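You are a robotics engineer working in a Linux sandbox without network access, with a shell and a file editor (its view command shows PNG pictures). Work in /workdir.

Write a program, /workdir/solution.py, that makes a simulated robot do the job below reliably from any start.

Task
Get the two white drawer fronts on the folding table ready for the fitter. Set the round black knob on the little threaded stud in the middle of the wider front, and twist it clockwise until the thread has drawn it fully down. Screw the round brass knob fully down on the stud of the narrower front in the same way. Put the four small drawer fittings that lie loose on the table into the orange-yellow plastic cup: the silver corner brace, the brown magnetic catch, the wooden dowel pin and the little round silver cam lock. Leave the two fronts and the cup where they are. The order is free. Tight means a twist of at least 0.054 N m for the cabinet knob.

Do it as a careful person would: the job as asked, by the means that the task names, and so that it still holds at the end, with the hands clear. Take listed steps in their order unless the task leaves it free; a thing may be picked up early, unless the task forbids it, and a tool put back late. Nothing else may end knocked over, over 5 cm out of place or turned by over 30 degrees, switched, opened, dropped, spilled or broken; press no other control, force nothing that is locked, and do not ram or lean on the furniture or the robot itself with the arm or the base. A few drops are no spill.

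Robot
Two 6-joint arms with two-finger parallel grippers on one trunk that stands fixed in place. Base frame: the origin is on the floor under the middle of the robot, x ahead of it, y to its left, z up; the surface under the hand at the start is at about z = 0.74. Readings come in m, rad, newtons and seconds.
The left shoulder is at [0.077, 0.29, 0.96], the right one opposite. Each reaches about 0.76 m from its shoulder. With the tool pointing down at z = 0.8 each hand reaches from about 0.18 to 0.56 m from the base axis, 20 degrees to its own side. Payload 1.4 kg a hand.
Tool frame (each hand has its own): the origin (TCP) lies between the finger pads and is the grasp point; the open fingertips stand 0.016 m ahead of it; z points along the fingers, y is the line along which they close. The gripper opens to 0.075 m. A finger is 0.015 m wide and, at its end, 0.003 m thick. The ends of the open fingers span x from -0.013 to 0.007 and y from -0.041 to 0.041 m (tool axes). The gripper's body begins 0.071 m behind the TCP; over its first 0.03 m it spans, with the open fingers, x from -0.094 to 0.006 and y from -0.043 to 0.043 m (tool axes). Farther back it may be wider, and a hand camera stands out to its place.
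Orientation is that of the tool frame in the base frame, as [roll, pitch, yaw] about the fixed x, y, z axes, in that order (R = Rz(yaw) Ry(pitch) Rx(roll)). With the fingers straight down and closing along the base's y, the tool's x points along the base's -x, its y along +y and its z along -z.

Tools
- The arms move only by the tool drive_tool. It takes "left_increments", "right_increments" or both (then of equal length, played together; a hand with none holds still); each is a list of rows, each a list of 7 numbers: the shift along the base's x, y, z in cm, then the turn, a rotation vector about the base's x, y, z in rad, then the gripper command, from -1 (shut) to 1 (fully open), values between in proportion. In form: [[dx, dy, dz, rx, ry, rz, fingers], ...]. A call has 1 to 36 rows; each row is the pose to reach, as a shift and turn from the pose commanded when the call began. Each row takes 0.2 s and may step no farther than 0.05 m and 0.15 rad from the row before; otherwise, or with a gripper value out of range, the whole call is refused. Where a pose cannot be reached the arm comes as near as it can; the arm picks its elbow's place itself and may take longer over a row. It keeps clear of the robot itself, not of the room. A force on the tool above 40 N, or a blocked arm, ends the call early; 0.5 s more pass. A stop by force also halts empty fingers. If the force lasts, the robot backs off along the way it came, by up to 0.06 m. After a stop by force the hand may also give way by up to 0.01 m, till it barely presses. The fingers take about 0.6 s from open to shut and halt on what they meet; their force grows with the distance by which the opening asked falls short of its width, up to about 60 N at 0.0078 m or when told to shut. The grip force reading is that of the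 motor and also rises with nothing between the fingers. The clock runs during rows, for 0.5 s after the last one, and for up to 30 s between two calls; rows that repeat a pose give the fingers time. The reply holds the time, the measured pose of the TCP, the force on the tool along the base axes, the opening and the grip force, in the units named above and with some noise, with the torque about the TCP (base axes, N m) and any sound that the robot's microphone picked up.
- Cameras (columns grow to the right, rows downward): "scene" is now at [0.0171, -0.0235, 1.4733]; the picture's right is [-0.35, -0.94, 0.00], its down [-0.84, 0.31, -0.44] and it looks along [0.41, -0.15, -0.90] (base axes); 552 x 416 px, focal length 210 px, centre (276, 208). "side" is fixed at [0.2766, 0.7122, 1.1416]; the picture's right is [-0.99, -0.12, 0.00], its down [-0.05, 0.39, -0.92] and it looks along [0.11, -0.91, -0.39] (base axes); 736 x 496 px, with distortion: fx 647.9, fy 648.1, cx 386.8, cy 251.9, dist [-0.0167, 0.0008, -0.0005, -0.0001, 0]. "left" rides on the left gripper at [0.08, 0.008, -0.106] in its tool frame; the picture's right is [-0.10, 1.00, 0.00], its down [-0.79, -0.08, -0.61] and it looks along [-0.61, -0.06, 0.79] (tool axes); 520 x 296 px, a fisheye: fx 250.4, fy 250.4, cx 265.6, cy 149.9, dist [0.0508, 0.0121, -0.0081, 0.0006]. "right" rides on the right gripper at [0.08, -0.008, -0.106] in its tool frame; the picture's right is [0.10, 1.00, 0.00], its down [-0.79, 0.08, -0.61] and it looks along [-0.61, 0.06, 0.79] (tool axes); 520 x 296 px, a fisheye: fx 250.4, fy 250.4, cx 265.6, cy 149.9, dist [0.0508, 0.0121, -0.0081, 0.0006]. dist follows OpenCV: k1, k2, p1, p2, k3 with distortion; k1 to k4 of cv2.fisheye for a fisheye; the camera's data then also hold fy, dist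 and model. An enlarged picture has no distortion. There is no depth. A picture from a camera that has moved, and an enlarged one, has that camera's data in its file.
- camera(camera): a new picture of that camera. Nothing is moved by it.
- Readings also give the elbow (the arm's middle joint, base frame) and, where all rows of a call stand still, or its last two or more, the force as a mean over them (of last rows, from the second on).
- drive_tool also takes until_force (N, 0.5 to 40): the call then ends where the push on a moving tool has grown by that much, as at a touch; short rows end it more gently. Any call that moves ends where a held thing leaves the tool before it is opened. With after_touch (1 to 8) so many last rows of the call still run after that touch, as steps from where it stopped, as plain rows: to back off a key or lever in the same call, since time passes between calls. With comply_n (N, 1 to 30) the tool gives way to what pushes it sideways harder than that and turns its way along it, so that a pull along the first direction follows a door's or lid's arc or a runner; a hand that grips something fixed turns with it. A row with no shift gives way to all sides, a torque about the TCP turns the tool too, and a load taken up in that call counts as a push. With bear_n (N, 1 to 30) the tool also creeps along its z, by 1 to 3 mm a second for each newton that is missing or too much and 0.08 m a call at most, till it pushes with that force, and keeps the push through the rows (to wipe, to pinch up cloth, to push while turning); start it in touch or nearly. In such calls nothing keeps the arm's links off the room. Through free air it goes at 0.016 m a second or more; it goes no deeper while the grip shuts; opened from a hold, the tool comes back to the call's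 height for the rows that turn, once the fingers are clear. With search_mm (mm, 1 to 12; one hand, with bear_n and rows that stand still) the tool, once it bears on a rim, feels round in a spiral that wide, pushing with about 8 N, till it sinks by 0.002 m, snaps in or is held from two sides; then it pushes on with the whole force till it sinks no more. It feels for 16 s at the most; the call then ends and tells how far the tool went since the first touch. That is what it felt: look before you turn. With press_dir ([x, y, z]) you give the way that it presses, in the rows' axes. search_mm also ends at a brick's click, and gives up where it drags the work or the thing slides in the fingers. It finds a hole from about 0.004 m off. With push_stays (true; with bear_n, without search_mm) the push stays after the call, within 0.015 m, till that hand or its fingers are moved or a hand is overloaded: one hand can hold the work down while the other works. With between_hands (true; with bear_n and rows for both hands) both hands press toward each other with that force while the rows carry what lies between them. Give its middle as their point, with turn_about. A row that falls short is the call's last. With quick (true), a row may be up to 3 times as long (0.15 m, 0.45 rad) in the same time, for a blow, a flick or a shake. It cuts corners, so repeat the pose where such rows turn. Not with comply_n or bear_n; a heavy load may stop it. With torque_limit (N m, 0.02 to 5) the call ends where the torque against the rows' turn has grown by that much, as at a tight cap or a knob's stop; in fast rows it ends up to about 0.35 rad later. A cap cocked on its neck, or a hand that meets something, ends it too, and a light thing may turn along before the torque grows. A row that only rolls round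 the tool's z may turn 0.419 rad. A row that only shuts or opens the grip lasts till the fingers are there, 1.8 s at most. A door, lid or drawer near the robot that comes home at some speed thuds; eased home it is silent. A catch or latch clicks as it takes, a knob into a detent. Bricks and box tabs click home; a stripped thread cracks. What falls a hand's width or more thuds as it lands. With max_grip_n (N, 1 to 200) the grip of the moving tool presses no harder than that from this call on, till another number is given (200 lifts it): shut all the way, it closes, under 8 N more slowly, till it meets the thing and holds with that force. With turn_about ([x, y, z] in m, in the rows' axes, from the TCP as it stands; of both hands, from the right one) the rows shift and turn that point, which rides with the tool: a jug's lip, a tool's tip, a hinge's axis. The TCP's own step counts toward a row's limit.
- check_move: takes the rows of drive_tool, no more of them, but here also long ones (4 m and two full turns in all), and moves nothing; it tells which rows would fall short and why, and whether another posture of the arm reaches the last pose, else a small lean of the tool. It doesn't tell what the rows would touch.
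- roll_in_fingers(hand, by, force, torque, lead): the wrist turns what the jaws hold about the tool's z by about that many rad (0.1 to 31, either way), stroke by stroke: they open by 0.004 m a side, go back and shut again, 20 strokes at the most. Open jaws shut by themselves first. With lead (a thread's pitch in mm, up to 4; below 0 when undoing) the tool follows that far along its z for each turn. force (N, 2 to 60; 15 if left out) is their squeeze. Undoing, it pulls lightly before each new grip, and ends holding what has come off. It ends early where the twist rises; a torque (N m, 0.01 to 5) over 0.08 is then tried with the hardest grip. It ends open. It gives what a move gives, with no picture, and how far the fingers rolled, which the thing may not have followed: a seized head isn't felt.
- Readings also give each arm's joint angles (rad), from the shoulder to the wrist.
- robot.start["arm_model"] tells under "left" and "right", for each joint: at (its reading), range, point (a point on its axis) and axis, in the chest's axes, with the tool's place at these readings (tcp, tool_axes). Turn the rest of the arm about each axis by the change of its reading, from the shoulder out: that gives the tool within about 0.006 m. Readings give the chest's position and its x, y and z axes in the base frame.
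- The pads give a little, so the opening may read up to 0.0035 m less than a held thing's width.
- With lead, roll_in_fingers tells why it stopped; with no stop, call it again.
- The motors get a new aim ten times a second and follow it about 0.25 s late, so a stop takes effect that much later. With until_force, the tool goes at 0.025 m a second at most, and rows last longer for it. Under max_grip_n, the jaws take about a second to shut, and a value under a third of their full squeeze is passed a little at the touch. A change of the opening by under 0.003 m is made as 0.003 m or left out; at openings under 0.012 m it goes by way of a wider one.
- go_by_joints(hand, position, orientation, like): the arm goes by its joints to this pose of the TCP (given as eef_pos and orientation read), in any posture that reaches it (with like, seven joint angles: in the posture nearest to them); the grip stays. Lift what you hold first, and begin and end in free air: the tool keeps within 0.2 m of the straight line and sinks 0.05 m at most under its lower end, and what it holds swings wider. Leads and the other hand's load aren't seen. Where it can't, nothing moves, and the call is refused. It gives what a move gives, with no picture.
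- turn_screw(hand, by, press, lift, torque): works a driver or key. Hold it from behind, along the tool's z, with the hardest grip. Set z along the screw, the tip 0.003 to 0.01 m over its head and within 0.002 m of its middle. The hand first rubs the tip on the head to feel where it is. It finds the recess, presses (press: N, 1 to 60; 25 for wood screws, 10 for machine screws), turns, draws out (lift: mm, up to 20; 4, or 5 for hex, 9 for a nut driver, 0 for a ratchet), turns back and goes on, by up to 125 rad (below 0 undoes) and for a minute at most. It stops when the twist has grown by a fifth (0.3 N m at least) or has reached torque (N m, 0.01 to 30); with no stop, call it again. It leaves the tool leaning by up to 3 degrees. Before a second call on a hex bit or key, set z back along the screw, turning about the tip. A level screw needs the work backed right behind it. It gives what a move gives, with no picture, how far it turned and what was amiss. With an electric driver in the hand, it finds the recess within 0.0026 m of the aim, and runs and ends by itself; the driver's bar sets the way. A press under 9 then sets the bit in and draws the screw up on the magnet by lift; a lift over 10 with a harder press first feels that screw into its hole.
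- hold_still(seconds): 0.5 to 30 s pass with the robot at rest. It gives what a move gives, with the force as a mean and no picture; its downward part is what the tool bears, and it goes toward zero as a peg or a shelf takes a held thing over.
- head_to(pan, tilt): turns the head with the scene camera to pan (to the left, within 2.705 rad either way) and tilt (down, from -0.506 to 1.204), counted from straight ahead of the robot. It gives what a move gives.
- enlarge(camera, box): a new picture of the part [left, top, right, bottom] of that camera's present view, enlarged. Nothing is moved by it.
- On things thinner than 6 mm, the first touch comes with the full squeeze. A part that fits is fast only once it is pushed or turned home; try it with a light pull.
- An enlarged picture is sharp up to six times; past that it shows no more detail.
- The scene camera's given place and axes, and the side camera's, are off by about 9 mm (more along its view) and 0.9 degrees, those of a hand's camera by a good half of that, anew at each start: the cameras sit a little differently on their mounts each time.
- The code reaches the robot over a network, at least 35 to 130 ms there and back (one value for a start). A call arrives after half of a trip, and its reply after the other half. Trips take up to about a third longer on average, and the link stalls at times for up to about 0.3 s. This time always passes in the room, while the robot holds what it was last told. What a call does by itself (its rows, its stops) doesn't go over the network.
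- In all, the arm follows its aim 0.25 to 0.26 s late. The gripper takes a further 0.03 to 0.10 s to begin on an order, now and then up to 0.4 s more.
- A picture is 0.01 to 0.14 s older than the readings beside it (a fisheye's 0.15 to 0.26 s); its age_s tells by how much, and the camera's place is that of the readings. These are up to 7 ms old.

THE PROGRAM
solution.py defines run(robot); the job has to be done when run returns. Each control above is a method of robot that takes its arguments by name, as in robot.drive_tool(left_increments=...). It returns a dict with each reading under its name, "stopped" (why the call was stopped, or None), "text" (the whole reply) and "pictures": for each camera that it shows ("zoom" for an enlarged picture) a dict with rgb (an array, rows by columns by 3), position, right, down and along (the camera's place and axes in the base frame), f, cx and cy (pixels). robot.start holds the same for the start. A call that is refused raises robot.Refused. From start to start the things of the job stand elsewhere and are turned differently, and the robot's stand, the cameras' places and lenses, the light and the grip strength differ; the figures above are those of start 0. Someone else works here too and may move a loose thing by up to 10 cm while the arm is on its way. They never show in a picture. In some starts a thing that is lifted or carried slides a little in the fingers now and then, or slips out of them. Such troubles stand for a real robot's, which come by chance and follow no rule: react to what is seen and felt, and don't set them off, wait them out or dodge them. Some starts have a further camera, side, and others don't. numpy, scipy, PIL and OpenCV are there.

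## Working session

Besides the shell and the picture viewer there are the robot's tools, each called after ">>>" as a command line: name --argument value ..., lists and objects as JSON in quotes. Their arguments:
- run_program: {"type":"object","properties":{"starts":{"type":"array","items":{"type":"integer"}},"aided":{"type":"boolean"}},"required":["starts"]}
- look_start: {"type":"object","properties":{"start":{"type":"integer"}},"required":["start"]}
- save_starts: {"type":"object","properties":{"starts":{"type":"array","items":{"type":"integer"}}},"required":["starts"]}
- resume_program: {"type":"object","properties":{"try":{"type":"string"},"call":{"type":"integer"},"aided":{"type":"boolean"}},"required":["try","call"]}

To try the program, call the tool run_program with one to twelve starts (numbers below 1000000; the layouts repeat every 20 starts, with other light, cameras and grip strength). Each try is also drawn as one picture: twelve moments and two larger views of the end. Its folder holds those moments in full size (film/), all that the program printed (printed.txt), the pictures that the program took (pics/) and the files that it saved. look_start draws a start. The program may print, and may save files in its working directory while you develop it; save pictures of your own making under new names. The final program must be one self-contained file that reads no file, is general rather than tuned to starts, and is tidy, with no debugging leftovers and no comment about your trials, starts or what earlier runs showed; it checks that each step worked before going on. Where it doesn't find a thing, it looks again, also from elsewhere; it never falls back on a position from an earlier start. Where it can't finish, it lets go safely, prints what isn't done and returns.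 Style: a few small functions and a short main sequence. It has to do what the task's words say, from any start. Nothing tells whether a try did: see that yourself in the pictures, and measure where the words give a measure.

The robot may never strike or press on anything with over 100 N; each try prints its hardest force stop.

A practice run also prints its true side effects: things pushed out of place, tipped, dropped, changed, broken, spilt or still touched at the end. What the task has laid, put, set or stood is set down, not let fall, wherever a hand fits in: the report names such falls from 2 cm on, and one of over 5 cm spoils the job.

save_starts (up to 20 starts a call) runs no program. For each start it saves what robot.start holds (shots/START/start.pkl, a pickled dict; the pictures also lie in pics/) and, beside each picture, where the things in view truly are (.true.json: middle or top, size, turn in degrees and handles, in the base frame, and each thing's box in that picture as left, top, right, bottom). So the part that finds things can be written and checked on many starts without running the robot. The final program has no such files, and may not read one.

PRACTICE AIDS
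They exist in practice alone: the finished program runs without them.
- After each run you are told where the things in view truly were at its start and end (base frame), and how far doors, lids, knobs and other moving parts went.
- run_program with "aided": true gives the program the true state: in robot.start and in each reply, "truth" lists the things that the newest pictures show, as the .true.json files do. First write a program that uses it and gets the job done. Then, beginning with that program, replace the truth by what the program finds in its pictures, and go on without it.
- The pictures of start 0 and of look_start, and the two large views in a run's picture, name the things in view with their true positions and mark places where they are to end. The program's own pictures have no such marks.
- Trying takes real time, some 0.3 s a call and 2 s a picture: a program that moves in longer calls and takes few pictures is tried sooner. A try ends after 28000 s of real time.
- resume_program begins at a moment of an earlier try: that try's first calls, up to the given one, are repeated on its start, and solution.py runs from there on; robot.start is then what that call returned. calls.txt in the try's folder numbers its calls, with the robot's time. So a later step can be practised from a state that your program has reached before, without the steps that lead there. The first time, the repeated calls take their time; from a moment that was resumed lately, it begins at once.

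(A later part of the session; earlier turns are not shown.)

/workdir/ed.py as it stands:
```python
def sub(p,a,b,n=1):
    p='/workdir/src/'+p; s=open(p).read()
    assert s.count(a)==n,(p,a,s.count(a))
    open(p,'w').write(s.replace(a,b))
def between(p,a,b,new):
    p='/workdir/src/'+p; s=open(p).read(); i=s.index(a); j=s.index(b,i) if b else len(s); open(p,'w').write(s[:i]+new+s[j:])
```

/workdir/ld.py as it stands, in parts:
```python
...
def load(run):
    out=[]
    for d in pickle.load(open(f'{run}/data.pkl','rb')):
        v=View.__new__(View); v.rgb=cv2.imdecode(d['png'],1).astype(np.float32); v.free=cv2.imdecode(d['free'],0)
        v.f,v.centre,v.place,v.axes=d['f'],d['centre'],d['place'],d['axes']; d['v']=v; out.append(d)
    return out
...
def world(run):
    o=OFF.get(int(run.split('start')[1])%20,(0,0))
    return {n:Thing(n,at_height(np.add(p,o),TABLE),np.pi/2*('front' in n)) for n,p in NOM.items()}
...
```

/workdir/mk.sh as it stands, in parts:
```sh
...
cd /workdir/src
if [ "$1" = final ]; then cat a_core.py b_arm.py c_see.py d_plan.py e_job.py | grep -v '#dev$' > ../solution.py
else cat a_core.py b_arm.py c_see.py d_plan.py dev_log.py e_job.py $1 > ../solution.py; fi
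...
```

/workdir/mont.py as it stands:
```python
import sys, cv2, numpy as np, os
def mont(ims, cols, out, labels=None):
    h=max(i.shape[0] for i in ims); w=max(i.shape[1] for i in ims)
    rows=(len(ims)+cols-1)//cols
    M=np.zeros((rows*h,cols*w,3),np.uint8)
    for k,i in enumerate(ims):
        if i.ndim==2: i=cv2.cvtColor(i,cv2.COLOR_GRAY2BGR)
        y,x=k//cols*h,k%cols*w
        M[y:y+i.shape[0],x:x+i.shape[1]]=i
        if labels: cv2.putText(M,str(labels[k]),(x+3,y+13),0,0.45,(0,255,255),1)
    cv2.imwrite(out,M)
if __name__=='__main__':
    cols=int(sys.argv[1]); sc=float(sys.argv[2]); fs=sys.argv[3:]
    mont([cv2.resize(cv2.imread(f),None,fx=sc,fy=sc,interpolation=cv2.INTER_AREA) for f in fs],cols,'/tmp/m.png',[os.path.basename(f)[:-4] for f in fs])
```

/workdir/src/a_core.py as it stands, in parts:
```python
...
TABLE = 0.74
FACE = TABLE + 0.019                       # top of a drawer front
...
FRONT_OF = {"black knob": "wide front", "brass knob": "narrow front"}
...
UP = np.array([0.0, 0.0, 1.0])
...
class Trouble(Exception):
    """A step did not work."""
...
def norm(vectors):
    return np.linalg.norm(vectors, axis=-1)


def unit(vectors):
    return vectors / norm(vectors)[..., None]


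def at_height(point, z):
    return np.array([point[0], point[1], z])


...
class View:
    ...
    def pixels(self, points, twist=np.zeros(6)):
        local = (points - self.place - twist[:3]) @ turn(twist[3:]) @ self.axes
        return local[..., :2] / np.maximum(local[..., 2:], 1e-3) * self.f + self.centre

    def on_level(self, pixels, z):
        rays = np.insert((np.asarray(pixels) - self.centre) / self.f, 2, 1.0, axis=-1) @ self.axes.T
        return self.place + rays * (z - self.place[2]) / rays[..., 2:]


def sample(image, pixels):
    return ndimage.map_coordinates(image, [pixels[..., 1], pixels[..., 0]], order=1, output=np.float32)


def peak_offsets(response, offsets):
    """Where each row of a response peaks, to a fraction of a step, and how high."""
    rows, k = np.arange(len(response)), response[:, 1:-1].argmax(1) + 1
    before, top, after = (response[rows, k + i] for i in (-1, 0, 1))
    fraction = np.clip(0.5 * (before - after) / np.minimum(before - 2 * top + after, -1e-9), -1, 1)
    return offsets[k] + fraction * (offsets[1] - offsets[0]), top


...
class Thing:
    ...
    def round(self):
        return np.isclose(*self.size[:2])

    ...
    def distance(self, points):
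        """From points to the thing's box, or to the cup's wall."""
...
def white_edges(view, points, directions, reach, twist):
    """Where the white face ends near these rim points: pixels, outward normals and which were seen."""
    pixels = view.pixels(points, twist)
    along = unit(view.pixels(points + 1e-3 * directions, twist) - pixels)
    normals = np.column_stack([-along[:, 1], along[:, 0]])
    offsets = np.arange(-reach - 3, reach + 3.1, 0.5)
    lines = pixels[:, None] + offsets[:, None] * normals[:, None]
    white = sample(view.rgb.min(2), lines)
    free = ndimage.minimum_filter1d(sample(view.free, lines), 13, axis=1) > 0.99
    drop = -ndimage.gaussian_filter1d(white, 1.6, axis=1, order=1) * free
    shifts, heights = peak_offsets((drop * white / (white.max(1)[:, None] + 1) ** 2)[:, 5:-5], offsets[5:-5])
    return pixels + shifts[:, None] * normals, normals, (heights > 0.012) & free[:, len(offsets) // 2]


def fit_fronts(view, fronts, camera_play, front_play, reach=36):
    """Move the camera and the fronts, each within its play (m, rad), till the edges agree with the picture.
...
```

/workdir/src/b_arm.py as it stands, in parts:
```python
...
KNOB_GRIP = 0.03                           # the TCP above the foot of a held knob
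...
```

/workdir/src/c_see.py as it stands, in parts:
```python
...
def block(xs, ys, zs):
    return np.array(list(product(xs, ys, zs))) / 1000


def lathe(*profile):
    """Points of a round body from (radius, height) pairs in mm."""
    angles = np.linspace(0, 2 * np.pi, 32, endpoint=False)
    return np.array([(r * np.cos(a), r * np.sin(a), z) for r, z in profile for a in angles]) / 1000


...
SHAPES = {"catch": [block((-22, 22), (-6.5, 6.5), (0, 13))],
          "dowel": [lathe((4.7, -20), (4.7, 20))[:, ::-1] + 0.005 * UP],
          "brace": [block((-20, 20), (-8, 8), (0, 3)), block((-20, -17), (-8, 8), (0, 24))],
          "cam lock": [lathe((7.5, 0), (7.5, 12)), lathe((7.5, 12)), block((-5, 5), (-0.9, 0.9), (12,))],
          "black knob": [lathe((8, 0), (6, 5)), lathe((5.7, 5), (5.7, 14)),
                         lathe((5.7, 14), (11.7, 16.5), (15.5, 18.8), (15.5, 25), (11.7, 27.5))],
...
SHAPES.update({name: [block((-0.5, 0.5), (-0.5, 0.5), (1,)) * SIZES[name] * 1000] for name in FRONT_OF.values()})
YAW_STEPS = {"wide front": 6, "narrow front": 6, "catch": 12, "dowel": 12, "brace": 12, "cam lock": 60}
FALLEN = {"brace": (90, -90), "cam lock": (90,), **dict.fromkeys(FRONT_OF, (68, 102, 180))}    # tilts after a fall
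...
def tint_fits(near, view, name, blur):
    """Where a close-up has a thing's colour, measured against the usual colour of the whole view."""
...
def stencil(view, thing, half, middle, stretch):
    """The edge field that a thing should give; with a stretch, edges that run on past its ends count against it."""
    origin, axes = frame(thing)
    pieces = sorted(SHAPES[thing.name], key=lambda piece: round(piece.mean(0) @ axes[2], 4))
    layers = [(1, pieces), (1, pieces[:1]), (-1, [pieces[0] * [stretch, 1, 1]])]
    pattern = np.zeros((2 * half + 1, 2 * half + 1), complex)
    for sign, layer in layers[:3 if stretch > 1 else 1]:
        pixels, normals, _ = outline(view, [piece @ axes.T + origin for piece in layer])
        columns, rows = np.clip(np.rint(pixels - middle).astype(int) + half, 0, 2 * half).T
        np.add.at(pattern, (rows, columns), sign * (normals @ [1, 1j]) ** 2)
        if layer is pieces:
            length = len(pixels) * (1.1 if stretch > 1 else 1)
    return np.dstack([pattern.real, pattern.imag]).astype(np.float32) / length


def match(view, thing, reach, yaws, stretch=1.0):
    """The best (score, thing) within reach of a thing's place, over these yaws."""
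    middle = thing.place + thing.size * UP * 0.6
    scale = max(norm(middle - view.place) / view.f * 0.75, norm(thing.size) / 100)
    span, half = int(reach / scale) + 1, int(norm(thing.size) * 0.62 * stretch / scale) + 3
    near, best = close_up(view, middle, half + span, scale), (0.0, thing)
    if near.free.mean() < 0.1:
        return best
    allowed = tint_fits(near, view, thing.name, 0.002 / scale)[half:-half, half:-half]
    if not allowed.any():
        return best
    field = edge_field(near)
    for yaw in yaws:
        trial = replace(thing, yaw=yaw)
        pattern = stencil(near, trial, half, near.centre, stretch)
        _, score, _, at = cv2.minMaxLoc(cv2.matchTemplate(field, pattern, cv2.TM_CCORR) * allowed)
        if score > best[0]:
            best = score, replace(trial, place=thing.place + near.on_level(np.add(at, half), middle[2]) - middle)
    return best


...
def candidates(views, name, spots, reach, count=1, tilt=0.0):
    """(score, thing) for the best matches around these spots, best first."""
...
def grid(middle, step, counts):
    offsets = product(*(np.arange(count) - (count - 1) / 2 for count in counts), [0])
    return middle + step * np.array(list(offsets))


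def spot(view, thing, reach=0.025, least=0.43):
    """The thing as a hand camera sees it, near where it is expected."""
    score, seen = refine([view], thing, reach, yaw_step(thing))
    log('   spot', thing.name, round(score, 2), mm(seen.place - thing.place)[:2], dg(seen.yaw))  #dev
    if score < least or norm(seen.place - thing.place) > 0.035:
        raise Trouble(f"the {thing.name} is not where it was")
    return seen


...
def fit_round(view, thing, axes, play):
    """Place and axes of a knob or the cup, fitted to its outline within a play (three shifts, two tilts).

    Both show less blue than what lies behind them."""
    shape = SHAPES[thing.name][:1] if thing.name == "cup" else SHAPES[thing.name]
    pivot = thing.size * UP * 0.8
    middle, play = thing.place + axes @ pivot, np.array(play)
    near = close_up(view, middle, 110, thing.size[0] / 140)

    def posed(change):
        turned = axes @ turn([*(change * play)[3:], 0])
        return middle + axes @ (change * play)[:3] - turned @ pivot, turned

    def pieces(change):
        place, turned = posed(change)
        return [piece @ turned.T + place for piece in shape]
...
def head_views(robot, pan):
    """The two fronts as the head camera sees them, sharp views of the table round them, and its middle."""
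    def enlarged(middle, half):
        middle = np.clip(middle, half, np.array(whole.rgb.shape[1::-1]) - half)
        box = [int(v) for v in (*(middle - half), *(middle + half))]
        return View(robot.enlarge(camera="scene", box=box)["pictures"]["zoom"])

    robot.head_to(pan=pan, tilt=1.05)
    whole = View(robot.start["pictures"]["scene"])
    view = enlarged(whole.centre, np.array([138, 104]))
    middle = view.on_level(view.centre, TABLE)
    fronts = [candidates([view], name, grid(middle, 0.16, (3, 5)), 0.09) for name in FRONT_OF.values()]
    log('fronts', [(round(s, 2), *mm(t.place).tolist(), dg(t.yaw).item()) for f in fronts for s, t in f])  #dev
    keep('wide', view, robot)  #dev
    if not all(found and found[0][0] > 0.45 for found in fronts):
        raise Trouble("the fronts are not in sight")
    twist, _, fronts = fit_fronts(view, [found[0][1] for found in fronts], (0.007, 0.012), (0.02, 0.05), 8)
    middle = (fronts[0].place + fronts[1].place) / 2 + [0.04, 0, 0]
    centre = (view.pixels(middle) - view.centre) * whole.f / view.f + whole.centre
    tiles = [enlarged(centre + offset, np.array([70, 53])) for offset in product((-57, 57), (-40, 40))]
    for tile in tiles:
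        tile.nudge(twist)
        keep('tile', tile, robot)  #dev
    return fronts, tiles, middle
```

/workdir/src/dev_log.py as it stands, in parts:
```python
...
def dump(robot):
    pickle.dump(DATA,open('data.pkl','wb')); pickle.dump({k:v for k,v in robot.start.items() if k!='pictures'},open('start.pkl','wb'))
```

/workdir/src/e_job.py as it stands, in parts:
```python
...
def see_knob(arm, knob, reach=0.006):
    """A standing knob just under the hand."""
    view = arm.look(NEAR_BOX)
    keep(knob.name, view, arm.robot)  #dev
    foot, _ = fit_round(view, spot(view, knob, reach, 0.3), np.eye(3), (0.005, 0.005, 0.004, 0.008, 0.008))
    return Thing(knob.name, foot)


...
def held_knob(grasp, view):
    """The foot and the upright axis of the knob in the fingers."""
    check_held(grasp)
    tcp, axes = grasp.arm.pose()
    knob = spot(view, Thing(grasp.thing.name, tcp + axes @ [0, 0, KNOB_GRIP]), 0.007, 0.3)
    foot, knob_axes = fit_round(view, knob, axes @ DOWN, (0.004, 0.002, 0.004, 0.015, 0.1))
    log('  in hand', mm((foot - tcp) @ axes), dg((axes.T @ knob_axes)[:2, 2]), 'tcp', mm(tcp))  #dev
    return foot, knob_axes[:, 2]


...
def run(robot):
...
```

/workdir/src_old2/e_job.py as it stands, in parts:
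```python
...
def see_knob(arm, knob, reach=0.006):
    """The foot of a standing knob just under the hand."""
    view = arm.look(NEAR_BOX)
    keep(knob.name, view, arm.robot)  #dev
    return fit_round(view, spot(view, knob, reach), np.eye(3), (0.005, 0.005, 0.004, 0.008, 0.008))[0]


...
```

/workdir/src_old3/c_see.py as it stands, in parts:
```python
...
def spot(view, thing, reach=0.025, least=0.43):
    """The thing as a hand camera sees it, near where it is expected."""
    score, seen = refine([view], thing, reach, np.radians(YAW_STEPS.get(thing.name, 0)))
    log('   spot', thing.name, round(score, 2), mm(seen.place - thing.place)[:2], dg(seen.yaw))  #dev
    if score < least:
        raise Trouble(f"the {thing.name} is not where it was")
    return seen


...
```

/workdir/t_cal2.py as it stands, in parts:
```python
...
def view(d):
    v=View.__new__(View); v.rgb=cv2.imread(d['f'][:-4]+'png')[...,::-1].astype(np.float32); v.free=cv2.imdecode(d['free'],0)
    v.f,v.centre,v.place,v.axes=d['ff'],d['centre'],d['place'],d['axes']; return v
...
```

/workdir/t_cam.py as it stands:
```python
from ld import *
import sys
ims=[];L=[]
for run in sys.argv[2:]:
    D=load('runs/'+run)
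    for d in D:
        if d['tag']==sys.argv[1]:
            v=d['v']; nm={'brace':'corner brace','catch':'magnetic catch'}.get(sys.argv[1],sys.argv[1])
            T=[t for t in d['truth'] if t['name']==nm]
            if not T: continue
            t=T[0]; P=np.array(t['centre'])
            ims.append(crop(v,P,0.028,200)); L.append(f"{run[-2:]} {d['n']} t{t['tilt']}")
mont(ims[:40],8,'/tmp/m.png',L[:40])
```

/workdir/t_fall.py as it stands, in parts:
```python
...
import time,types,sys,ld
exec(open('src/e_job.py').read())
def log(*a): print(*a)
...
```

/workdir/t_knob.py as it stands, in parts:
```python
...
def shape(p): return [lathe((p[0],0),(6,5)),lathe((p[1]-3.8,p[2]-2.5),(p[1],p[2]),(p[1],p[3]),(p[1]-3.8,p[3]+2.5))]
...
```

```bash
cd /workdir && cp -r src src_old5 && python3 - <<'E'
import pickle,numpy as np
C=pickle.load(open('/tmp/cal.pkl','rb')); R=np.load('/tmp/cal_old.npy'); ang=np.degrees(np.linalg.norm(R[...,3:],axis=-1))
K=[i for i in range(len(C)) if (ang[i]<2).any()]; pickle.dump([C[i] for i in K],open('/tmp/cal.pkl','wb')); np.save('/tmp/cal_old.npy',R[K]); print(len(K))
E
cat ed.py; python3 - <<'E'
from ed import *
sub('a_core.py','''    drop = -ndimage.gaussian_filter1d(white, 1.6, axis=1, order=1) * free
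    shifts, heights = peak_offsets((drop * white / (white.max(1)[:, None] + 1) ** 2)[:, 5:-5], offsets[5:-5])
''','''    drop = -ndimage.gaussian_filter1d(white, 1.6, axis=1, order=1) * free
    response = drop * white / (white.max(1)[:, None] + 1) ** 2
    side = ((view.pixels(points - (FACE - TABLE) * UP, twist) - pixels) * normals).sum(1)
    further_in = sample(view.rgb.min(2), lines - (np.maximum(side, 0) / 2)[:, None, None] * normals[:, None])
    shifts, heights = peak_offsets((response * (further_in / (white.max(1)[:, None] + 1)) ** 2)[:, 5:-5], offsets[5:-5])
''')
E
OMP_NUM_THREADS=1 python3 t_cal2.py a 2>&1 | grep -v Warn | cut -c1-1500; python3 t_cal.py | tail -8
```

```text
176
def sub(p,a,b,n=1):
    p='/workdir/src/'+p; s=open(p).read()
    assert s.count(a)==n,(p,a,s.count(a))
    open(p,'w').write(s.replace(a,b))
def between(p,a,b,new):
    p='/workdir/src/'+p; s=open(p).read(); i=s.index(a); j=s.index(b,i) if b else len(s); open(p,'w').write(s[:i]+new+s[j:])
nan 0 of 704 ang>1.5,3,6 [np.int64(4), np.int64(0), np.int64(0)] median 0.3224819404689615 2.656452188850762 scatter>1mm 0
[]
534 [ 8.8  4.6 -0. ] [-0.   0.  -0.2] [1.7 1.1 1.2 3.5 7.4 3.2]
534 [ 8.8  4.6 -0. ] [-0.   0.  -0.2] [1.7 1.1 1.2 3.5 7.4 3.2]
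534 [ 8.8  4.6 -0. ] [-0.   0.  -0.2] [1.7 1.1 1.2 3.5 7.4 3.2]
534 [ 8.8  4.6 -0. ] [-0.   0.  -0.2] [1.7 1.1 1.2 3.5 7.4 3.2]
537 [6.4 0.3 3.7] [ 0.3  0.5 -0.3] [ 3.6  3.3  5.6  8.3 22.8  6.5]
537 [6.5 0.3 3.8] [ 0.3  0.5 -0.3] [ 3.6  3.3  5.6  8.3 22.8  6.4]
537 [6.6 0.2 3.9] [ 0.3  0.5 -0.3] [ 3.6  3.3  5.6  8.3 22.8  6.3]
537 [6.6 0.2 3.9] [ 0.3  0.5 -0.3] [ 3.6  3.4  5.6  8.3 22.9  6.5]
```

```bash
cd /workdir && python3 - <<'E'
from ed import *
between('a_core.py','def white_edges','def fit_fronts','''def white_edges(view, points, directions, reach, twist):
    """Where the white face ends near these rim points: pixels, outward normals and which were seen.

    The lower edge of a front's side is told from the upper one by the dimmer white within it."""
    pixels = view.pixels(points, twist)
    along = unit(view.pixels(points + 1e-3 * directions, twist) - pixels)
    normals = np.column_stack([-along[:, 1], along[:, 0]])
    half_side = np.maximum(((view.pixels(points - (FACE - TABLE) / 2 * UP, twist) - pixels) * normals).sum(1), 0)
    offsets = np.arange(-reach - 3, reach + 3.1, 0.5)
    lines = pixels[:, None] + offsets[:, None] * normals[:, None]
    white, within = (sample(view.rgb.min(2), at) for at in (lines, lines - (half_side[:, None] * normals)[:, None]))
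    free = ndimage.minimum_filter1d(sample(view.free, lines), 13, axis=1) > 0.99
    drop = -ndimage.gaussian_filter1d(white, 1.6, axis=1, order=1) * free
    response = drop * white * within ** 2 / (white.max(1)[:, None] + 1) ** 4
    shifts, heights = peak_offsets(response[:, 5:-5], offsets[5:-5])
    return pixels + shifts[:, None] * normals, normals, (heights > 0.012) & free[:, len(offsets) // 2]


''')
import numpy as np
A=np.load('/tmp/cal_old.npy');B=np.load('/tmp/cal_a.npy'); d=np.nanmedian(A,1)-np.nanmedian(B,1); print(np.percentile(abs(d[:,:3]).max(1)*1000,[50,90,99,100]), np.mean(d[:,:3],0)*1000)
E
```

```text
[0.54546204 0.93108437 4.30258789 6.32033695] [ 0.63185196 -0.07529793 -0.30028797]
```

```bash
cd /workdir && python3 - <<'E'
from ed import *
sub('a_core.py',"* normals).sum(1), 0)\n    offsets","* normals).sum(1), 4)\n    offsets")
E
OMP_NUM_THREADS=1 python3 t_cal2.py a 2>&1 | grep -v Warn | cut -c1-1500; python3 t_cal.py | tail -4; python3 - <<'E'
import numpy as np
A=np.load('/tmp/cal_old.npy');B=np.load('/tmp/cal_a.npy'); d=np.nanmedian(A,1)-np.nanmedian(B,1); print(np.percentile(abs(d[:,:3]).max(1)*1000,[50,90,99,100]), np.mean(d[:,:3],0)*1000)
E
```

```text
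nan 0 of 704 ang>1.5,3,6 [np.int64(6), np.int64(0), np.int64(0)] median 0.2701169512910243 2.3845882926481936 scatter>1mm 0
[]
537 [ 7.3 -0.1  4. ] [ 0.4  0.7 -0.3] [ 3.5  3.3  5.5  8.2 22.4  6.4]
537 [ 7.3 -0.1  4. ] [ 0.4  0.7 -0.3] [ 3.5  3.3  5.5  8.2 22.3  6.3]
537 [ 7.4 -0.2  4.1] [ 0.4  0.7 -0.3] [ 3.5  3.3  5.5  8.2 22.3  6.2]
537 [ 7.4 -0.2  4.1] [ 0.4  0.7 -0.2] [ 3.6  3.3  5.5  8.3 22.4  6.4]
[0.04437478 0.09761421 3.96043933 6.0588263 ] [0.11283638 0.00463704 0.01355198]
```

```bash
cd /workdir && python3 - <<'E'
from ed import *
sub('c_see.py','"cam lock": [lathe((7.5, 0), (7.5, 12)), lathe((7.5, 12)), block((-5, 5), (-0.9, 0.9), (12,))],',
 '"cam lock": [lathe((7.5, 0), (7.5, 12)), lathe((7.5, 0)), lathe((7.5, 12)),\n                       block((-5, 5), (-0.9, 0.9), (12.1,))],')
sub('c_see.py','{"wide front": 6, "narrow front": 6,','{"wide front": 3, "narrow front": 3,')
sub('c_see.py','''    pieces = sorted(SHAPES[thing.name], key=lambda piece: round(piece.mean(0) @ axes[2], 4))
    layers = [(1, pieces), (1, pieces[:1]), (-1, [pieces[0] * [stretch, 1, 1]])]
''','''    shape = SHAPES[thing.name]
    pieces = sorted(shape, key=lambda piece: piece.mean(0) @ axes.T @ (view.place - origin))
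    layers = [(1, pieces), (1, shape[:1]), (-1, [shape[0] * [stretch, 1, 1]])]
''')
sub('c_see.py','''    allowed = tint_fits(near, view, thing.name, 0.002 / scale)[half:-half, half:-half]
''','''    shifts = near.on_level(np.indices((2 * span + 1,) * 2).T + half, middle[2]) - middle
    allowed = tint_fits(near, view, thing.name, 0.002 / scale)[half:-half, half:-half] & (norm(shifts) < 1.5 * reach)
''')
sub('c_see.py',"place=thing.place + near.on_level(np.add(at, half), middle[2]) - middle)","place=thing.place + shifts[at[::-1]])")
sub('c_see.py','def spot(view, thing, reach=0.025, least=0.43):','def spot(view, thing, reach=0.025, least=0.3):')
sub('c_see.py','    if score < least or norm(seen.place - thing.place) > 0.035:','    if score < least:')
sub('c_see.py','''    fronts = [candidates([view], name, grid(middle, 0.16, (3, 5)), 0.09) for name in FRONT_OF.values()]
''','''    fronts = [candidates([view], name, grid(middle, 0.16, (3, 5)), 0.09, 4) for name in FRONT_OF.values()]
''')
sub('c_see.py','''    if not all(found and found[0][0] > 0.45 for found in fronts):
        raise Trouble("the fronts are not in sight")
    twist, _, fronts = fit_fronts(view, [found[0][1] for found in fronts], (0.007, 0.012), (0.02, 0.05), 8)
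''','''    pairs = [(first * second, wide, narrow) for (first, wide), (second, narrow) in product(*fronts)
             if min(first, second) > 0.45 and wide.distance(narrow.place) > 0.05]
    if not pairs:
        raise Trouble("the fronts are not in sight")
    twist, _, fronts = fit_fronts(view, max(pairs, key=lambda pair: pair[0])[1:], (0.007, 0.012), (0.02, 0.05), 8)
''')
sub('e_job.py','spot(view, knob, reach, 0.3)','spot(view, knob, reach)')
sub('e_job.py','[0, 0, KNOB_GRIP]), 0.007, 0.3)','[0, 0, KNOB_GRIP]), 0.007)')
E
ls t_*.py; cat t_fall.py | head -40
```

```text
t_a.py
t_cal.py
t_cal2.py
t_cam.py
t_cam2.py
t_cup.py
t_cup2.py
t_det.py
t_dim.py
t_dim2.py
t_eng.py
t_fall.py
t_fetch.py
t_knob.py
t_last.py
t_low.py
t_mkcal.py
t_plan.py
t_spot.py
t_stud.py
t_v.py
t_w.py
from ld import *
import time,types,sys,ld
exec(open('src/e_job.py').read())
def log(*a): print(*a)
for run in sorted(glob.glob('runs/013_*'))[int(sys.argv[1])::2]:
    D=load(run); T=[d for d in D if d['tag']=='tile']; W=world(run); print(run); t0=time.time()
    job=Job(types.SimpleNamespace(start=pickle.load(open(run+'/start.pkl','rb'))))
    job.first_views=[d['v'] for d in T[:4]]; tiles=[d['v'] for d in T[-4:]]
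    tr={(t['name'],tuple(t['centre'])):t for d in T[-4:] for t in d['truth']}.values()
    fr=[W['wide front'],W['narrow front']]
    _,_,job.fronts=fit_fronts(tiles[0],fr,(1e-4,1e-4),(0.01,0.02),12) if 0 else (0,0,fr)
    job.things={f.name:f for f in job.fronts}; job.things['cup']=W['cup']
    job.lifted=[W[n] for n in job.to_do if n!='dowel']; job.failures.update(job.to_do)
    middle=(W['wide front'].place+W['narrow front'].place)/2+[.04,0,0]
    print('   truth',[(t['name'][:7],mm(t['centre'][:2]).round().tolist(),t['tilt']) for t in tr if t['name'] in('cam lock','corner brace','cabinet knob')])
    job.search(tiles,job.to_do,grid(middle,0.09,(7,9))); print('  ',round(time.time()-t0),'s',flush=True)
```

```bash
cd /workdir && cat > t_surv.py <<'E'
from ld import *
import sys,time
from multiprocessing import Pool
TN={'brace':'corner brace','catch':'magnetic catch','dowel':'dowel pin','cam lock':'cam lock','black knob':'cabinet knob','brass knob':'cabinet knob'}
def one(run):
    D=load(run); out=[]; W=world(run)
    wides=[d for d in D if d['tag']=='wide']
    for d in {id(x):x for x in (wides[:1]+wides[-1:])}.values():
        v=d['v']; middle=v.on_level(v.centre,TABLE); t0=time.time()
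        fronts=[candidates([v],n,grid(middle,0.16,(3,5)),0.09,4) for n in FRONT_OF.values()]
        pairs=[(a*b,w,n,a,b) for (a,w),(b,n) in product(*fronts) if min(a,b)>0.45 and w.distance(n.place)>0.05]
        _,w,n,a,b=max(pairs,key=lambda p:p[0]) if pairs else (0,W['wide front'],W['narrow front'],0,0)
        out.append((run[5:],'fronts',round(min(a,b),2),round(max(norm(w.place-W['wide front'].place),norm(n.place-W['narrow front'].place)),3),round(time.time()-t0)))
    tiles=[d['v'] for d in D if d['tag']=='tile'][:4]
    middle=(W['wide front'].place+W['narrow front'].place)/2+[.04,0,0]
    for name in TN:
        c=candidates(tiles,name,grid(middle,0.09,(7,9)),0.05,8)
        tr=[s for s,t in c if norm(t.place-W[name].place)<0.025]; fa=[s for s,t in c if norm(t.place-W[name].place)>0.025]
        out.append((run[5:],name,round(max(tr,default=0),2),round(max(fa,default=0),2)))
    return out
if __name__=='__main__':
    runs=[os.path.dirname(f) for f in sorted(glob.glob('runs/01[0-9]_*/data.pkl'))][::int(sys.argv[1])]
    R=sum(Pool(2).map(one,runs),[])
    for n in ('fronts',*TN):
        r=[x for x in R if x[1]==n]; print(n,len(r),'true',np.percentile([x[2] for x in r],[0,5,25,50]),'false/off',np.percentile([x[3] for x in r],[50,90,100]),r[0][4:])
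    print([x for x in R if (x[1]=='fronts' and (x[2]<0.7 or x[3]>0.03)) or (x[1]!='fronts' and x[2]<x[3]+0.08)])
E
time OMP_NUM_THREADS=1 python3 t_surv.py 1; OMP_NUM_THREADS=1 python3 t_spot.py
```

```text
fronts 84 true [0.59  0.681 0.748 0.85 ] false/off [0.017 0.03  0.115] (5,)
brace 42 true [0.57  0.62  0.653 0.69 ] false/off [0.515 0.62  0.65 ] ()
catch 42 true [0.63  0.67  0.692 0.735] false/off [0.55 0.58 0.6 ] ()
dowel 42 true [0.8   0.832 0.92  0.955] false/off [0.53  0.648 0.69 ] ()
cam lock 42 true [0.47  0.521 0.61  0.67 ] false/off [0.41  0.489 0.51 ] ()
black knob 42 true [0.69  0.721 0.785 0.83 ] false/off [0.28 0.33 0.36] ()
brass knob 42 true [0.74  0.761 0.81  0.82 ] false/off [0.24  0.269 0.3  ] ()
[('010_start21', 'fronts', 0.68, np.float64(0.009), 5), ('010_start27', 'fronts', 0.72, np.float64(0.071), 5), ('010_start33', 'fronts', 0.66, np.float64(0.019), 5), ('010_start34', 'fronts', 0.68, np.float64(0.072), 5), ('010_start39', 'fronts', 0.59, np.float64(0.115), 5), ('011_start43', 'fronts', 0.69, np.float64(0.03), 4), ('011_start44', 'brace', 0.69, 0.65), ('011_start46', 'fronts', 0.76, np.float64(0.103), 5), ('011_start46', 'cam lock', 0.53, 0.51), ('011_start50', 'fronts', 0.68, np.float64(0.038), 5), ('011_start53', 'fronts', 0.69, np.float64(0.019), 5), ('011_start53', 'brace', 0.67, 0.65), ('011_start53', 'cam lock', 0.47, 0.45), ('011_start54', 'brace', 0.67, 0.62), ('012_start64', 'brace', 0.68, 0.64), ('012_start67', 'brace', 0.67, 0.6), ('012_start67', 'catch', 0.63, 0.6), ('012_start71', 'fronts', 0.74, np.float64(0.038), 4), ('013_start5', 'cam lock', 0.53, 0.49), ('013_start7', 'fronts', 0.85, np.float64(0.032), 4), ('013_start7', 'fronts', 0.84, np.float64(0.032), 4), ('016_start81', 'brace', 0.62, 0.56), ('016_start84', 'brace', 0.67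, 0.62), ('016_start87', 'fronts', 0.69, np.float64(0.011), 4), ('016_start93', 'brace', 0.64, 0.6)]
Still running in the background as job /tmp/bash_jobs.1000/e711bc536403 (pid 3694).
real	8m54.240s
user	15m38.296s
sys	0m3.400s
```

```bash
cd /workdir; cat /tmp/bash_jobs.1000/e711bc536403/rc 2>/dev/null; tail -22 /tmp/bash_jobs.1000/e711bc536403/stdout | cut -c1-260
```

```text
0
brace 42 true [0.57  0.62  0.653 0.69 ] false/off [0.515 0.62  0.65 ] ()
catch 42 true [0.63  0.67  0.692 0.735] false/off [0.55 0.58 0.6 ] ()
dowel 42 true [0.8   0.832 0.92  0.955] false/off [0.53  0.648 0.69 ] ()
cam lock 42 true [0.47  0.521 0.61  0.67 ] false/off [0.41  0.489 0.51 ] ()
black knob 42 true [0.69  0.721 0.785 0.83 ] false/off [0.28 0.33 0.36] ()
brass knob 42 true [0.74  0.761 0.81  0.82 ] false/off [0.24  0.269 0.3  ] ()
[('010_start21', 'fronts', 0.68, np.float64(0.009), 5), ('010_start27', 'fronts', 0.72, np.float64(0.071), 5), ('010_start33', 'fronts', 0.66, np.float64(0.019), 5), ('010_start34', 'fronts', 0.68, np.float64(0.072), 5), ('010_start39', 'fronts', 0.59, np.floa
brace 0 76 true [0.33  0.485 0.52  0.595 0.63  0.66 ] false [0.2   0.21  0.24  0.253 0.28 ]
brace 1 10 true [0.51  0.514 0.519 0.528 0.562 0.61 ] false [0.16  0.212 0.22  0.22  0.22 ]
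catch 0 66 true [0.    0.509 0.535 0.605 0.7   0.73 ] false [0.17  0.21  0.25  0.268 0.34 ]
dowel 0 73 true [0.57  0.649 0.678 0.72  0.75  0.8  ] false [0. 0. 0. 0. 0.]
cam lock 0 87 true [0.    0.344 0.473 0.506 0.645 0.69 ] false [0.09 0.12 0.15 0.17 0.2 ]
cam lock 1 3 true [0.47  0.472 0.475 0.48  0.495 0.52 ] false [0.1   0.135 0.156 0.163 0.17 ]
('011_start44', None, 'brace', 0, 0.33, 0.15, 14, np.float64(0.12))
('016_start84', 203, 'catch', 0, 0, 0, 0, 0)
('016_start91', 75, 'cam lock', 0, 0.42, 0.18, 16, np.float64(0.099))
('016_start91', 111, 'cam lock', 0, 0.35, 0.18, 25, np.float64(0.064))
('016_start91', 190, 'brace', 0, 0.47, 0.13, 13, np.float64(0.101))
('016_start91', 814, 'cam lock', 0, 0.33, 0.17, 21, np.float64(0.061))
('016_start91', 1016, 'cam lock', 0, 0.47, 0.17, 9, np.float64(0.063))
('016_start93', 845, 'cam lock', 90, 0.47, 0.17, 4, np.float64(0.209))
('016_start96', 73, 'cam lock', 0, 0, 0, 0, 0)
```

```bash
cd /workdir && cat > t_post.py <<'E'
from ld import *
import sys,time
from multiprocessing import Pool
def one(run):
    out=[]
    for d in load(run):
        tag=d['tag'].replace('fallen ','')
        if tag not in FRONT_OF and tag!='closer': continue
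        v=d['v']
        for t in d['truth']:
            if t['name']!='cabinet knob': continue
            P=np.array(t['centre']); base=FACE if P[2]>0.768 else TABLE
            if P[2]>0.785 or P[2]<0.74 or (t['tilt']<10 and base==FACE): continue
            u=v.pixels(P)
            if not(50<u[0]<v.rgb.shape[1]-50 and 50<u[1]<v.rgb.shape[0]-50 and v.free[int(u[1]),int(u[0])]) or norm(P-v.place)>0.4: continue
            best=[]
            for name in FRONT_OF:
                sc=[max([c[0] for c in candidates([v],name,[at_height(P,base)],0.035,1,np.radians(tl))],default=0) for tl in (0,68,102,180)]
                best.append((max(sc),name,sc))
            _,name,sc=max(best)
            el=np.degrees(np.arccos(unit(v.place-P)[2]))
            out.append(f"{run[5:]} {d.get('n')} {d['tag'][:6]} {name[:5]} tilt {t['tilt']} dist {norm(P-v.place):.2f} obl {el:.0f} {np.round(sc,2).tolist()} {'' if abs((0,68,102,180)[int(np.argmax(sc))]-t['tilt'])<12 else 'WRONG'}")
    return out
if __name__=='__main__':
    runs=[os.path.dirname(f) for f in sorted(glob.glob('runs/01[36]_*/data.pkl'))]
    R=sum(Pool(2).map(one,runs),[]); pickle.dump(R,open('/tmp/post.pkl','wb'))
    print(len(R),Counter(r.split('tilt ')[1].split()[0] for r in R))
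    for r in R:
        if 'WRONG' in r or 'tilt 0 ' not in r: print(r.replace('_start','_'))
E
time OMP_NUM_THREADS=1 timeout 550 python3 t_post.py | head -90
```

```text
133 Counter({'68': 48, '0': 39, '102': 25, '180': 21})
013_0 None fallen brass tilt 102 dist 0.20 obl 22 [0.33, 0.48, 0.6, 0.34] 
013_0 None fallen brass tilt 102 dist 0.17 obl 28 [0.3, 0.39, 0.57, 0.15] 
013_0 None fallen brass tilt 102 dist 0.22 obl 24 [0.3, 0.35, 0.51, 0.0] 
013_0 None fallen brass tilt 102 dist 0.17 obl 28 [0.28, 0.33, 0.5, 0.21] 
013_15 None fallen brass tilt 180 dist 0.21 obl 25 [0.66, 0.62, 0.32, 0.83] 
013_15 None fallen brass tilt 180 dist 0.17 obl 32 [0.59, 0.69, 0.35, 0.79] 
013_15 None fallen black tilt 68 dist 0.21 obl 24 [0.31, 0.37, 0.29, 0.23] 
013_15 None fallen black tilt 68 dist 0.17 obl 27 [0.32, 0.4, 0.28, 0.18] 
013_16 None fallen brass tilt 68 dist 0.22 obl 26 [0.37, 0.53, 0.39, 0.25] 
013_16 None fallen brass tilt 68 dist 0.19 obl 29 [0.44, 0.63, 0.37, 0.36] 
013_16 None fallen black tilt 68 dist 0.22 obl 26 [0.23, 0.39, 0.24, 0.2] 
013_16 None fallen black tilt 68 dist 0.19 obl 31 [0.32, 0.52, 0.31, 0.0] 
013_3 None fallen brass tilt 68 dist 0.21 obl 24 [0.42, 0.64, 0.32, 0.23] 
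013_3 None fallen brass tilt 68 dist 0.18 obl 32 [0.5, 0.72, 0.32, 0.47] 
013_3 None fallen black tilt 68 dist 0.21 obl 22 [0.31, 0.49, 0.42, 0.22] 
013_3 None fallen black tilt 68 dist 0.17 obl 27 [0.38, 0.56, 0.4, 0.21] 
013_5 None fallen brass tilt 68 dist 0.20 obl 23 [0.25, 0.54, 0.34, 0.21] 
013_5 None fallen brass tilt 68 dist 0.17 obl 28 [0.28, 0.56, 0.29, 0.0] 
013_5 None fallen black tilt 68 dist 0.21 obl 20 [0.37, 0.56, 0.51, 0.23] 
013_5 None fallen black tilt 68 dist 0.22 obl 25 [0.37, 0.56, 0.51, 0.23] 
013_5 None fallen brass tilt 68 dist 0.17 obl 24 [0.53, 0.66, 0.52, 0.32] 
013_5 None fallen brass tilt 68 dist 0.18 obl 34 [0.52, 0.65, 0.52, 0.31] 
016_81 849 brass  brass tilt 102 dist 0.20 obl 24 [0.28, 0.4, 0.6, 0.0] 
016_81 852 brass  brass tilt 102 dist 0.15 obl 31 [0.31, 0.35, 0.63, 0.27] 
016_81 875 brass  brass tilt 68 dist 0.21 obl 10 [0.45, 0.49, 0.34, 0.29] 
016_81 878 brass  brass tilt 68 dist 0.16 obl 10 [0.41, 0.46, 0.35, 0.29] 
016_84 404 black  black tilt 180 dist 0.18 obl 46 [0.35, 0.59, 0.53, 0.69] 
016_84 407 black  black tilt 180 dist 0.15 obl 61 [0.25, 0.38, 0.33, 0.66] 
016_84 434 black  black tilt 68 dist 0.18 obl 60 [0.34, 0.96, 0.6, 0.37] 
016_84 437 black  black tilt 68 dist 0.15 obl 75 [0.25, 0.95, 0.79, 0.27] 
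016_84 465 black  black tilt 68 dist 0.17 obl 30 [0.44, 0.68, 0.62, 0.18] 
016_84 568 black  black tilt 68 dist 0.21 obl 13 [0.47, 0.68, 0.49, 0.26] 
016_84 571 black  black tilt 68 dist 0.16 obl 17 [0.42, 0.65, 0.44, 0.28] 
016_84 741 brass  brass tilt 180 dist 0.17 obl 33 [0.57, 0.63, 0.39, 0.71] 
016_84 753 brass  brass tilt 180 dist 0.13 obl 38 [0.45, 0.52, 0.41, 0.66] 
016_84 827 brass  brass tilt 180 dist 0.17 obl 34 [0.51, 0.56, 0.39, 0.66] 
016_84 835 brass  brass tilt 180 dist 0.14 obl 40 [0.38, 0.4, 0.41, 0.6] 
016_87 531 brass  brass tilt 68 dist 0.21 obl 16 [0.31, 0.61, 0.41, 0.21] 
016_87 534 brass  brass tilt 68 dist 0.16 obl 20 [0.31, 0.6, 0.39, 0.22] 
016_87 790 black  black tilt 180 dist 0.21 obl 4 [0.77, 0.34, 0.34, 0.79] 
016_87 793 black  black tilt 180 dist 0.17 obl 6 [0.5, 0.33, 0.32, 0.77] 
016_87 819 black  black tilt 102 dist 0.21 obl 26 [0.38, 0.37, 0.7, 0.23] 
016_87 822 black  black tilt 102 dist 0.16 obl 34 [0.44, 0.48, 0.78, 0.35] 
016_87 845 black  black tilt 68 dist 0.21 obl 12 [0.44, 0.67, 0.46, 0.33] 
016_87 848 black  black tilt 68 dist 0.16 obl 13 [0.45, 0.69, 0.45, 0.33] 
016_91 350 black  black tilt 102 dist 0.20 obl 29 [0.39, 0.42, 0.71, 0.2] 
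016_91 353 black  black tilt 102 dist 0.16 obl 35 [0.45, 0.5, 0.76, 0.33] 
016_91 377 black  black tilt 68 dist 0.21 obl 12 [0.45, 0.66, 0.51, 0.35] 
016_91 380 black  black tilt 68 dist 0.16 obl 16 [0.42, 0.63, 0.45, 0.33] 
016_91 716 brass  brass tilt 180 dist 0.21 obl 2 [0.69, 0.33, 0.33, 0.72] 
016_91 719 brass  brass tilt 180 dist 0.16 obl 4 [0.45, 0.33, 0.3, 0.72] 
016_91 744 brass  brass tilt 102 dist 0.21 obl 27 [0.34, 0.41, 0.66, 0.25] 
016_91 747 brass  brass tilt 102 dist 0.16 obl 35 [0.15, 0.49, 0.67, 0.27] 
016_91 769 brass  brass tilt 68 dist 0.21 obl 12 [0.42, 0.68, 0.47, 0.27] 
016_91 772 brass  brass tilt 68 dist 0.16 obl 14 [0.4, 0.67, 0.46, 0.22] 
016_91 880 brass  brass tilt 68 dist 0.21 obl 8 [0.4, 0.58, 0.41, 0.22] 
016_91 883 brass  brass tilt 68 dist 0.16 obl 13 [0.27, 0.62, 0.39, 0.2] 
016_93 331 black  black tilt 68 dist 0.22 obl 10 [0.4, 0.55, 0.38, 0.28] 
016_93 334 black  black tilt 68 dist 0.16 obl 14 [0.36, 0.54, 0.33, 0.26] 
016_93 423 brass  brass tilt 180 dist 0.17 obl 30 [0.6, 0.7, 0.41, 0.78] 
016_93 430 brass  brass tilt 180 dist 0.15 obl 33 [0.53, 0.55, 0.44, 0.71] 
016_93 570 black  black tilt 68 dist 0.21 obl 10 [0.38, 0.61, 0.42, 0.27] 
016_93 573 black  black tilt 68 dist 0.16 obl 13 [0.38, 0.61, 0.4, 0.26] 
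016_93 696 brass  brass tilt 180 dist 0.18 obl 50 [0.35, 0.53, 0.54, 0.72] 
016_93 699 brass  brass tilt 180 dist 0.15 obl 65 [0.23, 0.45, 0.41, 0.63] 
016_93 747 brass  brass tilt 102 dist 0.17 obl 60 [0.5, 0.67, 0.77, 0.45] 
016_93 750 brass  brass tilt 102 dist 0.15 obl 76 [0.25, 0.62, 0.36, 0.08] WRONG
016_93 783 brass  brass tilt 102 dist 0.17 obl 61 [0.47, 0.66, 0.79, 0.37] 
016_93 786 brass  brass tilt 102 dist 0.15 obl 76 [0.24, 0.53, 0.37, 0.0] WRONG
016_93 818 closer brass tilt 102 dist 0.30 obl 42 [0.25, 0.37, 0.59, 0.23] 
016_93 841 closer brass tilt 102 dist 0.31 obl 45 [0.33, 0.57, 0.69, 0.33] 
016_93 909 closer brass tilt 102 dist 0.20 obl 29 [0.42, 0.7, 0.77, 0.45] 
016_93 913 closer brass tilt 102 dist 0.30 obl 40 [0.34, 0.36, 0.62, 0.24] 
016_93 950 closer brass tilt 102 dist 0.30 obl 39 [0.33, 0.4, 0.63, 0.25] 
016_93 974 brass  brass tilt 102 dist 0.21 obl 15 [0.29, 0.36, 0.66, 0.18] 
016_93 1005 closer brass tilt 102 dist 0.30 obl 40 [0.3, 0.41, 0.62, 0.22] 
016_93 1028 closer brass tilt 102 dist 0.30 obl 42 [0.25, 0.74, 0.74, 0.4] 
016_93 1032 brass  brass tilt 102 dist 0.21 obl 11 [0.4, 0.64, 0.73, 0.26] 
016_95 358 black  black tilt 68 dist 0.21 obl 19 [0.27, 0.54, 0.35, 0.2] 
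016_95 361 black  black tilt 68 dist 0.17 obl 24 [0.33, 0.6, 0.35, 0.22] 
016_96 480 closer brass tilt 180 dist 0.33 obl 38 [0.3, 0.39, 0.3, 0.42] 
016_96 519 closer brass tilt 180 dist 0.30 obl 35 [0.62, 0.7, 0.43, 0.69] WRONG
016_96 523 closer brass tilt 180 dist 0.24 obl 15 [0.71, 0.38, 0.36, 0.72] 
016_96 531 brass  brass tilt 180 dist 0.16 obl 32 [0.55, 0.61, 0.47, 0.78] 
016_96 537 brass  brass tilt 180 dist 0.14 obl 35 [0.47, 0.48, 0.42, 0.69] 
016_96 623 closer brass tilt 68 dist 0.25 obl 12 [0.41, 0.6, 0.45, 0.25] 
016_96 627 closer brass tilt 68 dist 0.30 obl 39 [0.54, 0.73, 0.44, 0.39] 
016_96 672 brass  brass tilt 68 dist 0.22 obl 13 [0.39, 0.64, 0.4, 0.28] 
016_96 675 brass  brass tilt 68 dist 0.17 obl 18 [0.37, 0.6, 0.37, 0.26] 
real	0m38.915s
user	1m15.095s
sys	0m0.910s
```

```bash
cd /workdir && grep -n "brace\|grasp.*tilt.*90\|touch\|gripped" runs/016_start87/dev.txt | sed "s/'//g; s/np.float64//g" | awk -F: '$1>140' | grep -v "z \[.*j6.*w 0.03[01]" | cut -c1-175 | head -50; python3 t_cam.py brace 016_start87 016_start81 016_start80
```

```text
153:== brace 237 618 413.1
155:   spot brace 0.68 [-0.1 -3.5] -0.4
156:   spot brace 0.65 [ 0.6 -0.4] -1.6
159:  touch 4.1 lean 0.0 off [-0.4 -0.3 -0.2]
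160:  gripped # 249 t 430.9 tcp [ 523.5 -306.   760.3] z [-0.6  0.3] j6 0.0 F [-8.  -0.1  2.8] T [ 0.02 -0.05 -0.02] w 0.0156 21.6
161:TROUBLE brace dropped for practice 0.055 253
167:  found brace [(0.64, 524, -303, 740, 38, t-90, *), (0.48, 524, -313, 740, -2), (0.37, 308, -375, 740, 84), (0.36, 308, -376, 740, 84)]
170:== brace 263 705 447.6
183:  grasp right [ 511.  -317.2  760.5] z [-0.1 12.4] y [-23.   51.2  11.4] 38.0 tilt -90.0
184:   spot brace 0.61 [ 0.1 -1.6] 37.0
185:   spot brace 0.55 [ 0.3 -1. ] 37.0
188:  touch 3.6 lean 12.5 off [-2.9 -0.7 -0.3]
189:  gripped # 294 t 530.3 tcp [ 514.  -321.4  764.7] z [ 0.8 12.5] j6 -0.48 F [-0.7 -0.4  4. ] T [-0.08 -0.06  0.02] w 0.0169 21.3
190:TROUBLE brace it is not in the fingers 294
196:  found brace [((0.46), 520, -299, 740, 38, t-90, *), (0.44, 541, 213, 740, 2, t-90), ((0.41), 511, -303, 740, 262), (0.37, 303, -365, 740, 71)]
226:  found brace [((0.49), 522, -300, 740, 40, t-90, *), ((0.47), 511, -304, 740, 264), (0.39, 534, 220, 740, 92, t90), (0.37, 530, 217, 740, 87)]
285:  found brace [((0.5), 521, -300, 740, 42, t-90, *), ((0.47), 511, -304, 740, 265), ((0.43), 525, -298, 740, 220, t90), (0.36, 305, -366, 740, 83)]
316:  found brace [((0.49), 512, -304, 740, 265, *), ((0.46), 523, -301, 740, 42, t-90), ((0.43), 525, -299, 740, 223, t90), (0.36, 309, -377, 740, 88)]
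338:  touch 0.2 lean 5.7 off [ 1.3  1.5 -0.1]
432:== brace 682 1955 1283.5
434:   spot brace 0.35 [ -5.8 -14.6] 269.2
435:TROUBLE brace the brace is not where it was 687
443:  found brace [((0.46), 520, -300, 740, 40, t-90, *), (0.37, 194, 4, 740, 88, t-90), (0.37, 468, -130, 759, -3), (0.35, 332, -140, 740, 268, t-90)]
446:== brace 701 2059 1312.5
459:  grasp right [ 506.8 -311.5  756. ] z [0. 0.] y [-36.8  43.9   0. ] 50.0 tilt -90.0
460:   spot brace 0.6 [-0.9 -3.7] 38.5
461:   spot brace 0.51 [0.8 0. ] 38.5
464:TROUBLE brace the fingertips do not get down beside it 734
470:  found brace [((0.42), 524, -298, 740, 220, t90), ((0.37), 510, -304, 740, 264), (0.34, 470, -131, 759, -2), (0.33, 312, -367, 740, 76)]
485:  found brace [((0.56), 544, -324, 740, 35, *), (0.5, 313, -377, 740, 274), ((0.47), 537, -319, 740, 33, t90), ((0.45), 527, -302, 740, 218, t90)]
504:  touch 3.2 lean 28.6 off [ 0.1 -0.1 -0.2]
517:  touch 1.9 lean 0.0 off [ 0.6 -1.6 -0.1]
530:  touch 0.2 lean 17.2 off [ 0.2  0.6 -0.2]
613:== brace 973 2790 1849.5
615:   spot brace 0.2 [-12.2   6.4] 44.0
616:TROUBLE brace the brace is not where it was 977
622:  found brace [((0.44), 523, -297, 740, 222, t90, *), ((0.36), 521, -300, 740, 42, t-90), (0.34, 300, -364, 740, 73), (0.34, 382, -248, 759, 335)]
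625:== brace 987 2855 1864.7
638:  grasp right [ 535.1 -287.   756. ] z [0. 0.] y [-38.   42.9   0. ] 50.0 tilt 90.0
639:   spot brace 0.45 [ 1.1 -3.1] 220.0
640:   spot brace 0.44 [-0.4 -0.4] 220.0
643:  touch 3.9 lean 0.0 off [-2.  -0.9 -0.3]
644:  gripped # 1018 t 1947.5 tcp [ 536.  -289.8  760.1] z [-0.2 -0. ] j6 -0.623 F [-1.9  0.1  3.5] T [ 0.14 -0.04  0.03] w 0.0113 22.2
645:TROUBLE brace it is not in the fingers 1018
651:  found brace [(0.47, 486, -552, 740, 10, t-90, *), (0.47, 486, -553, 740, 13, t-90), (0.44, 487, -554, 740, 13, t90), (0.44, 487, -553, 740, 13, t90)]
654:END [brace] 3006
```

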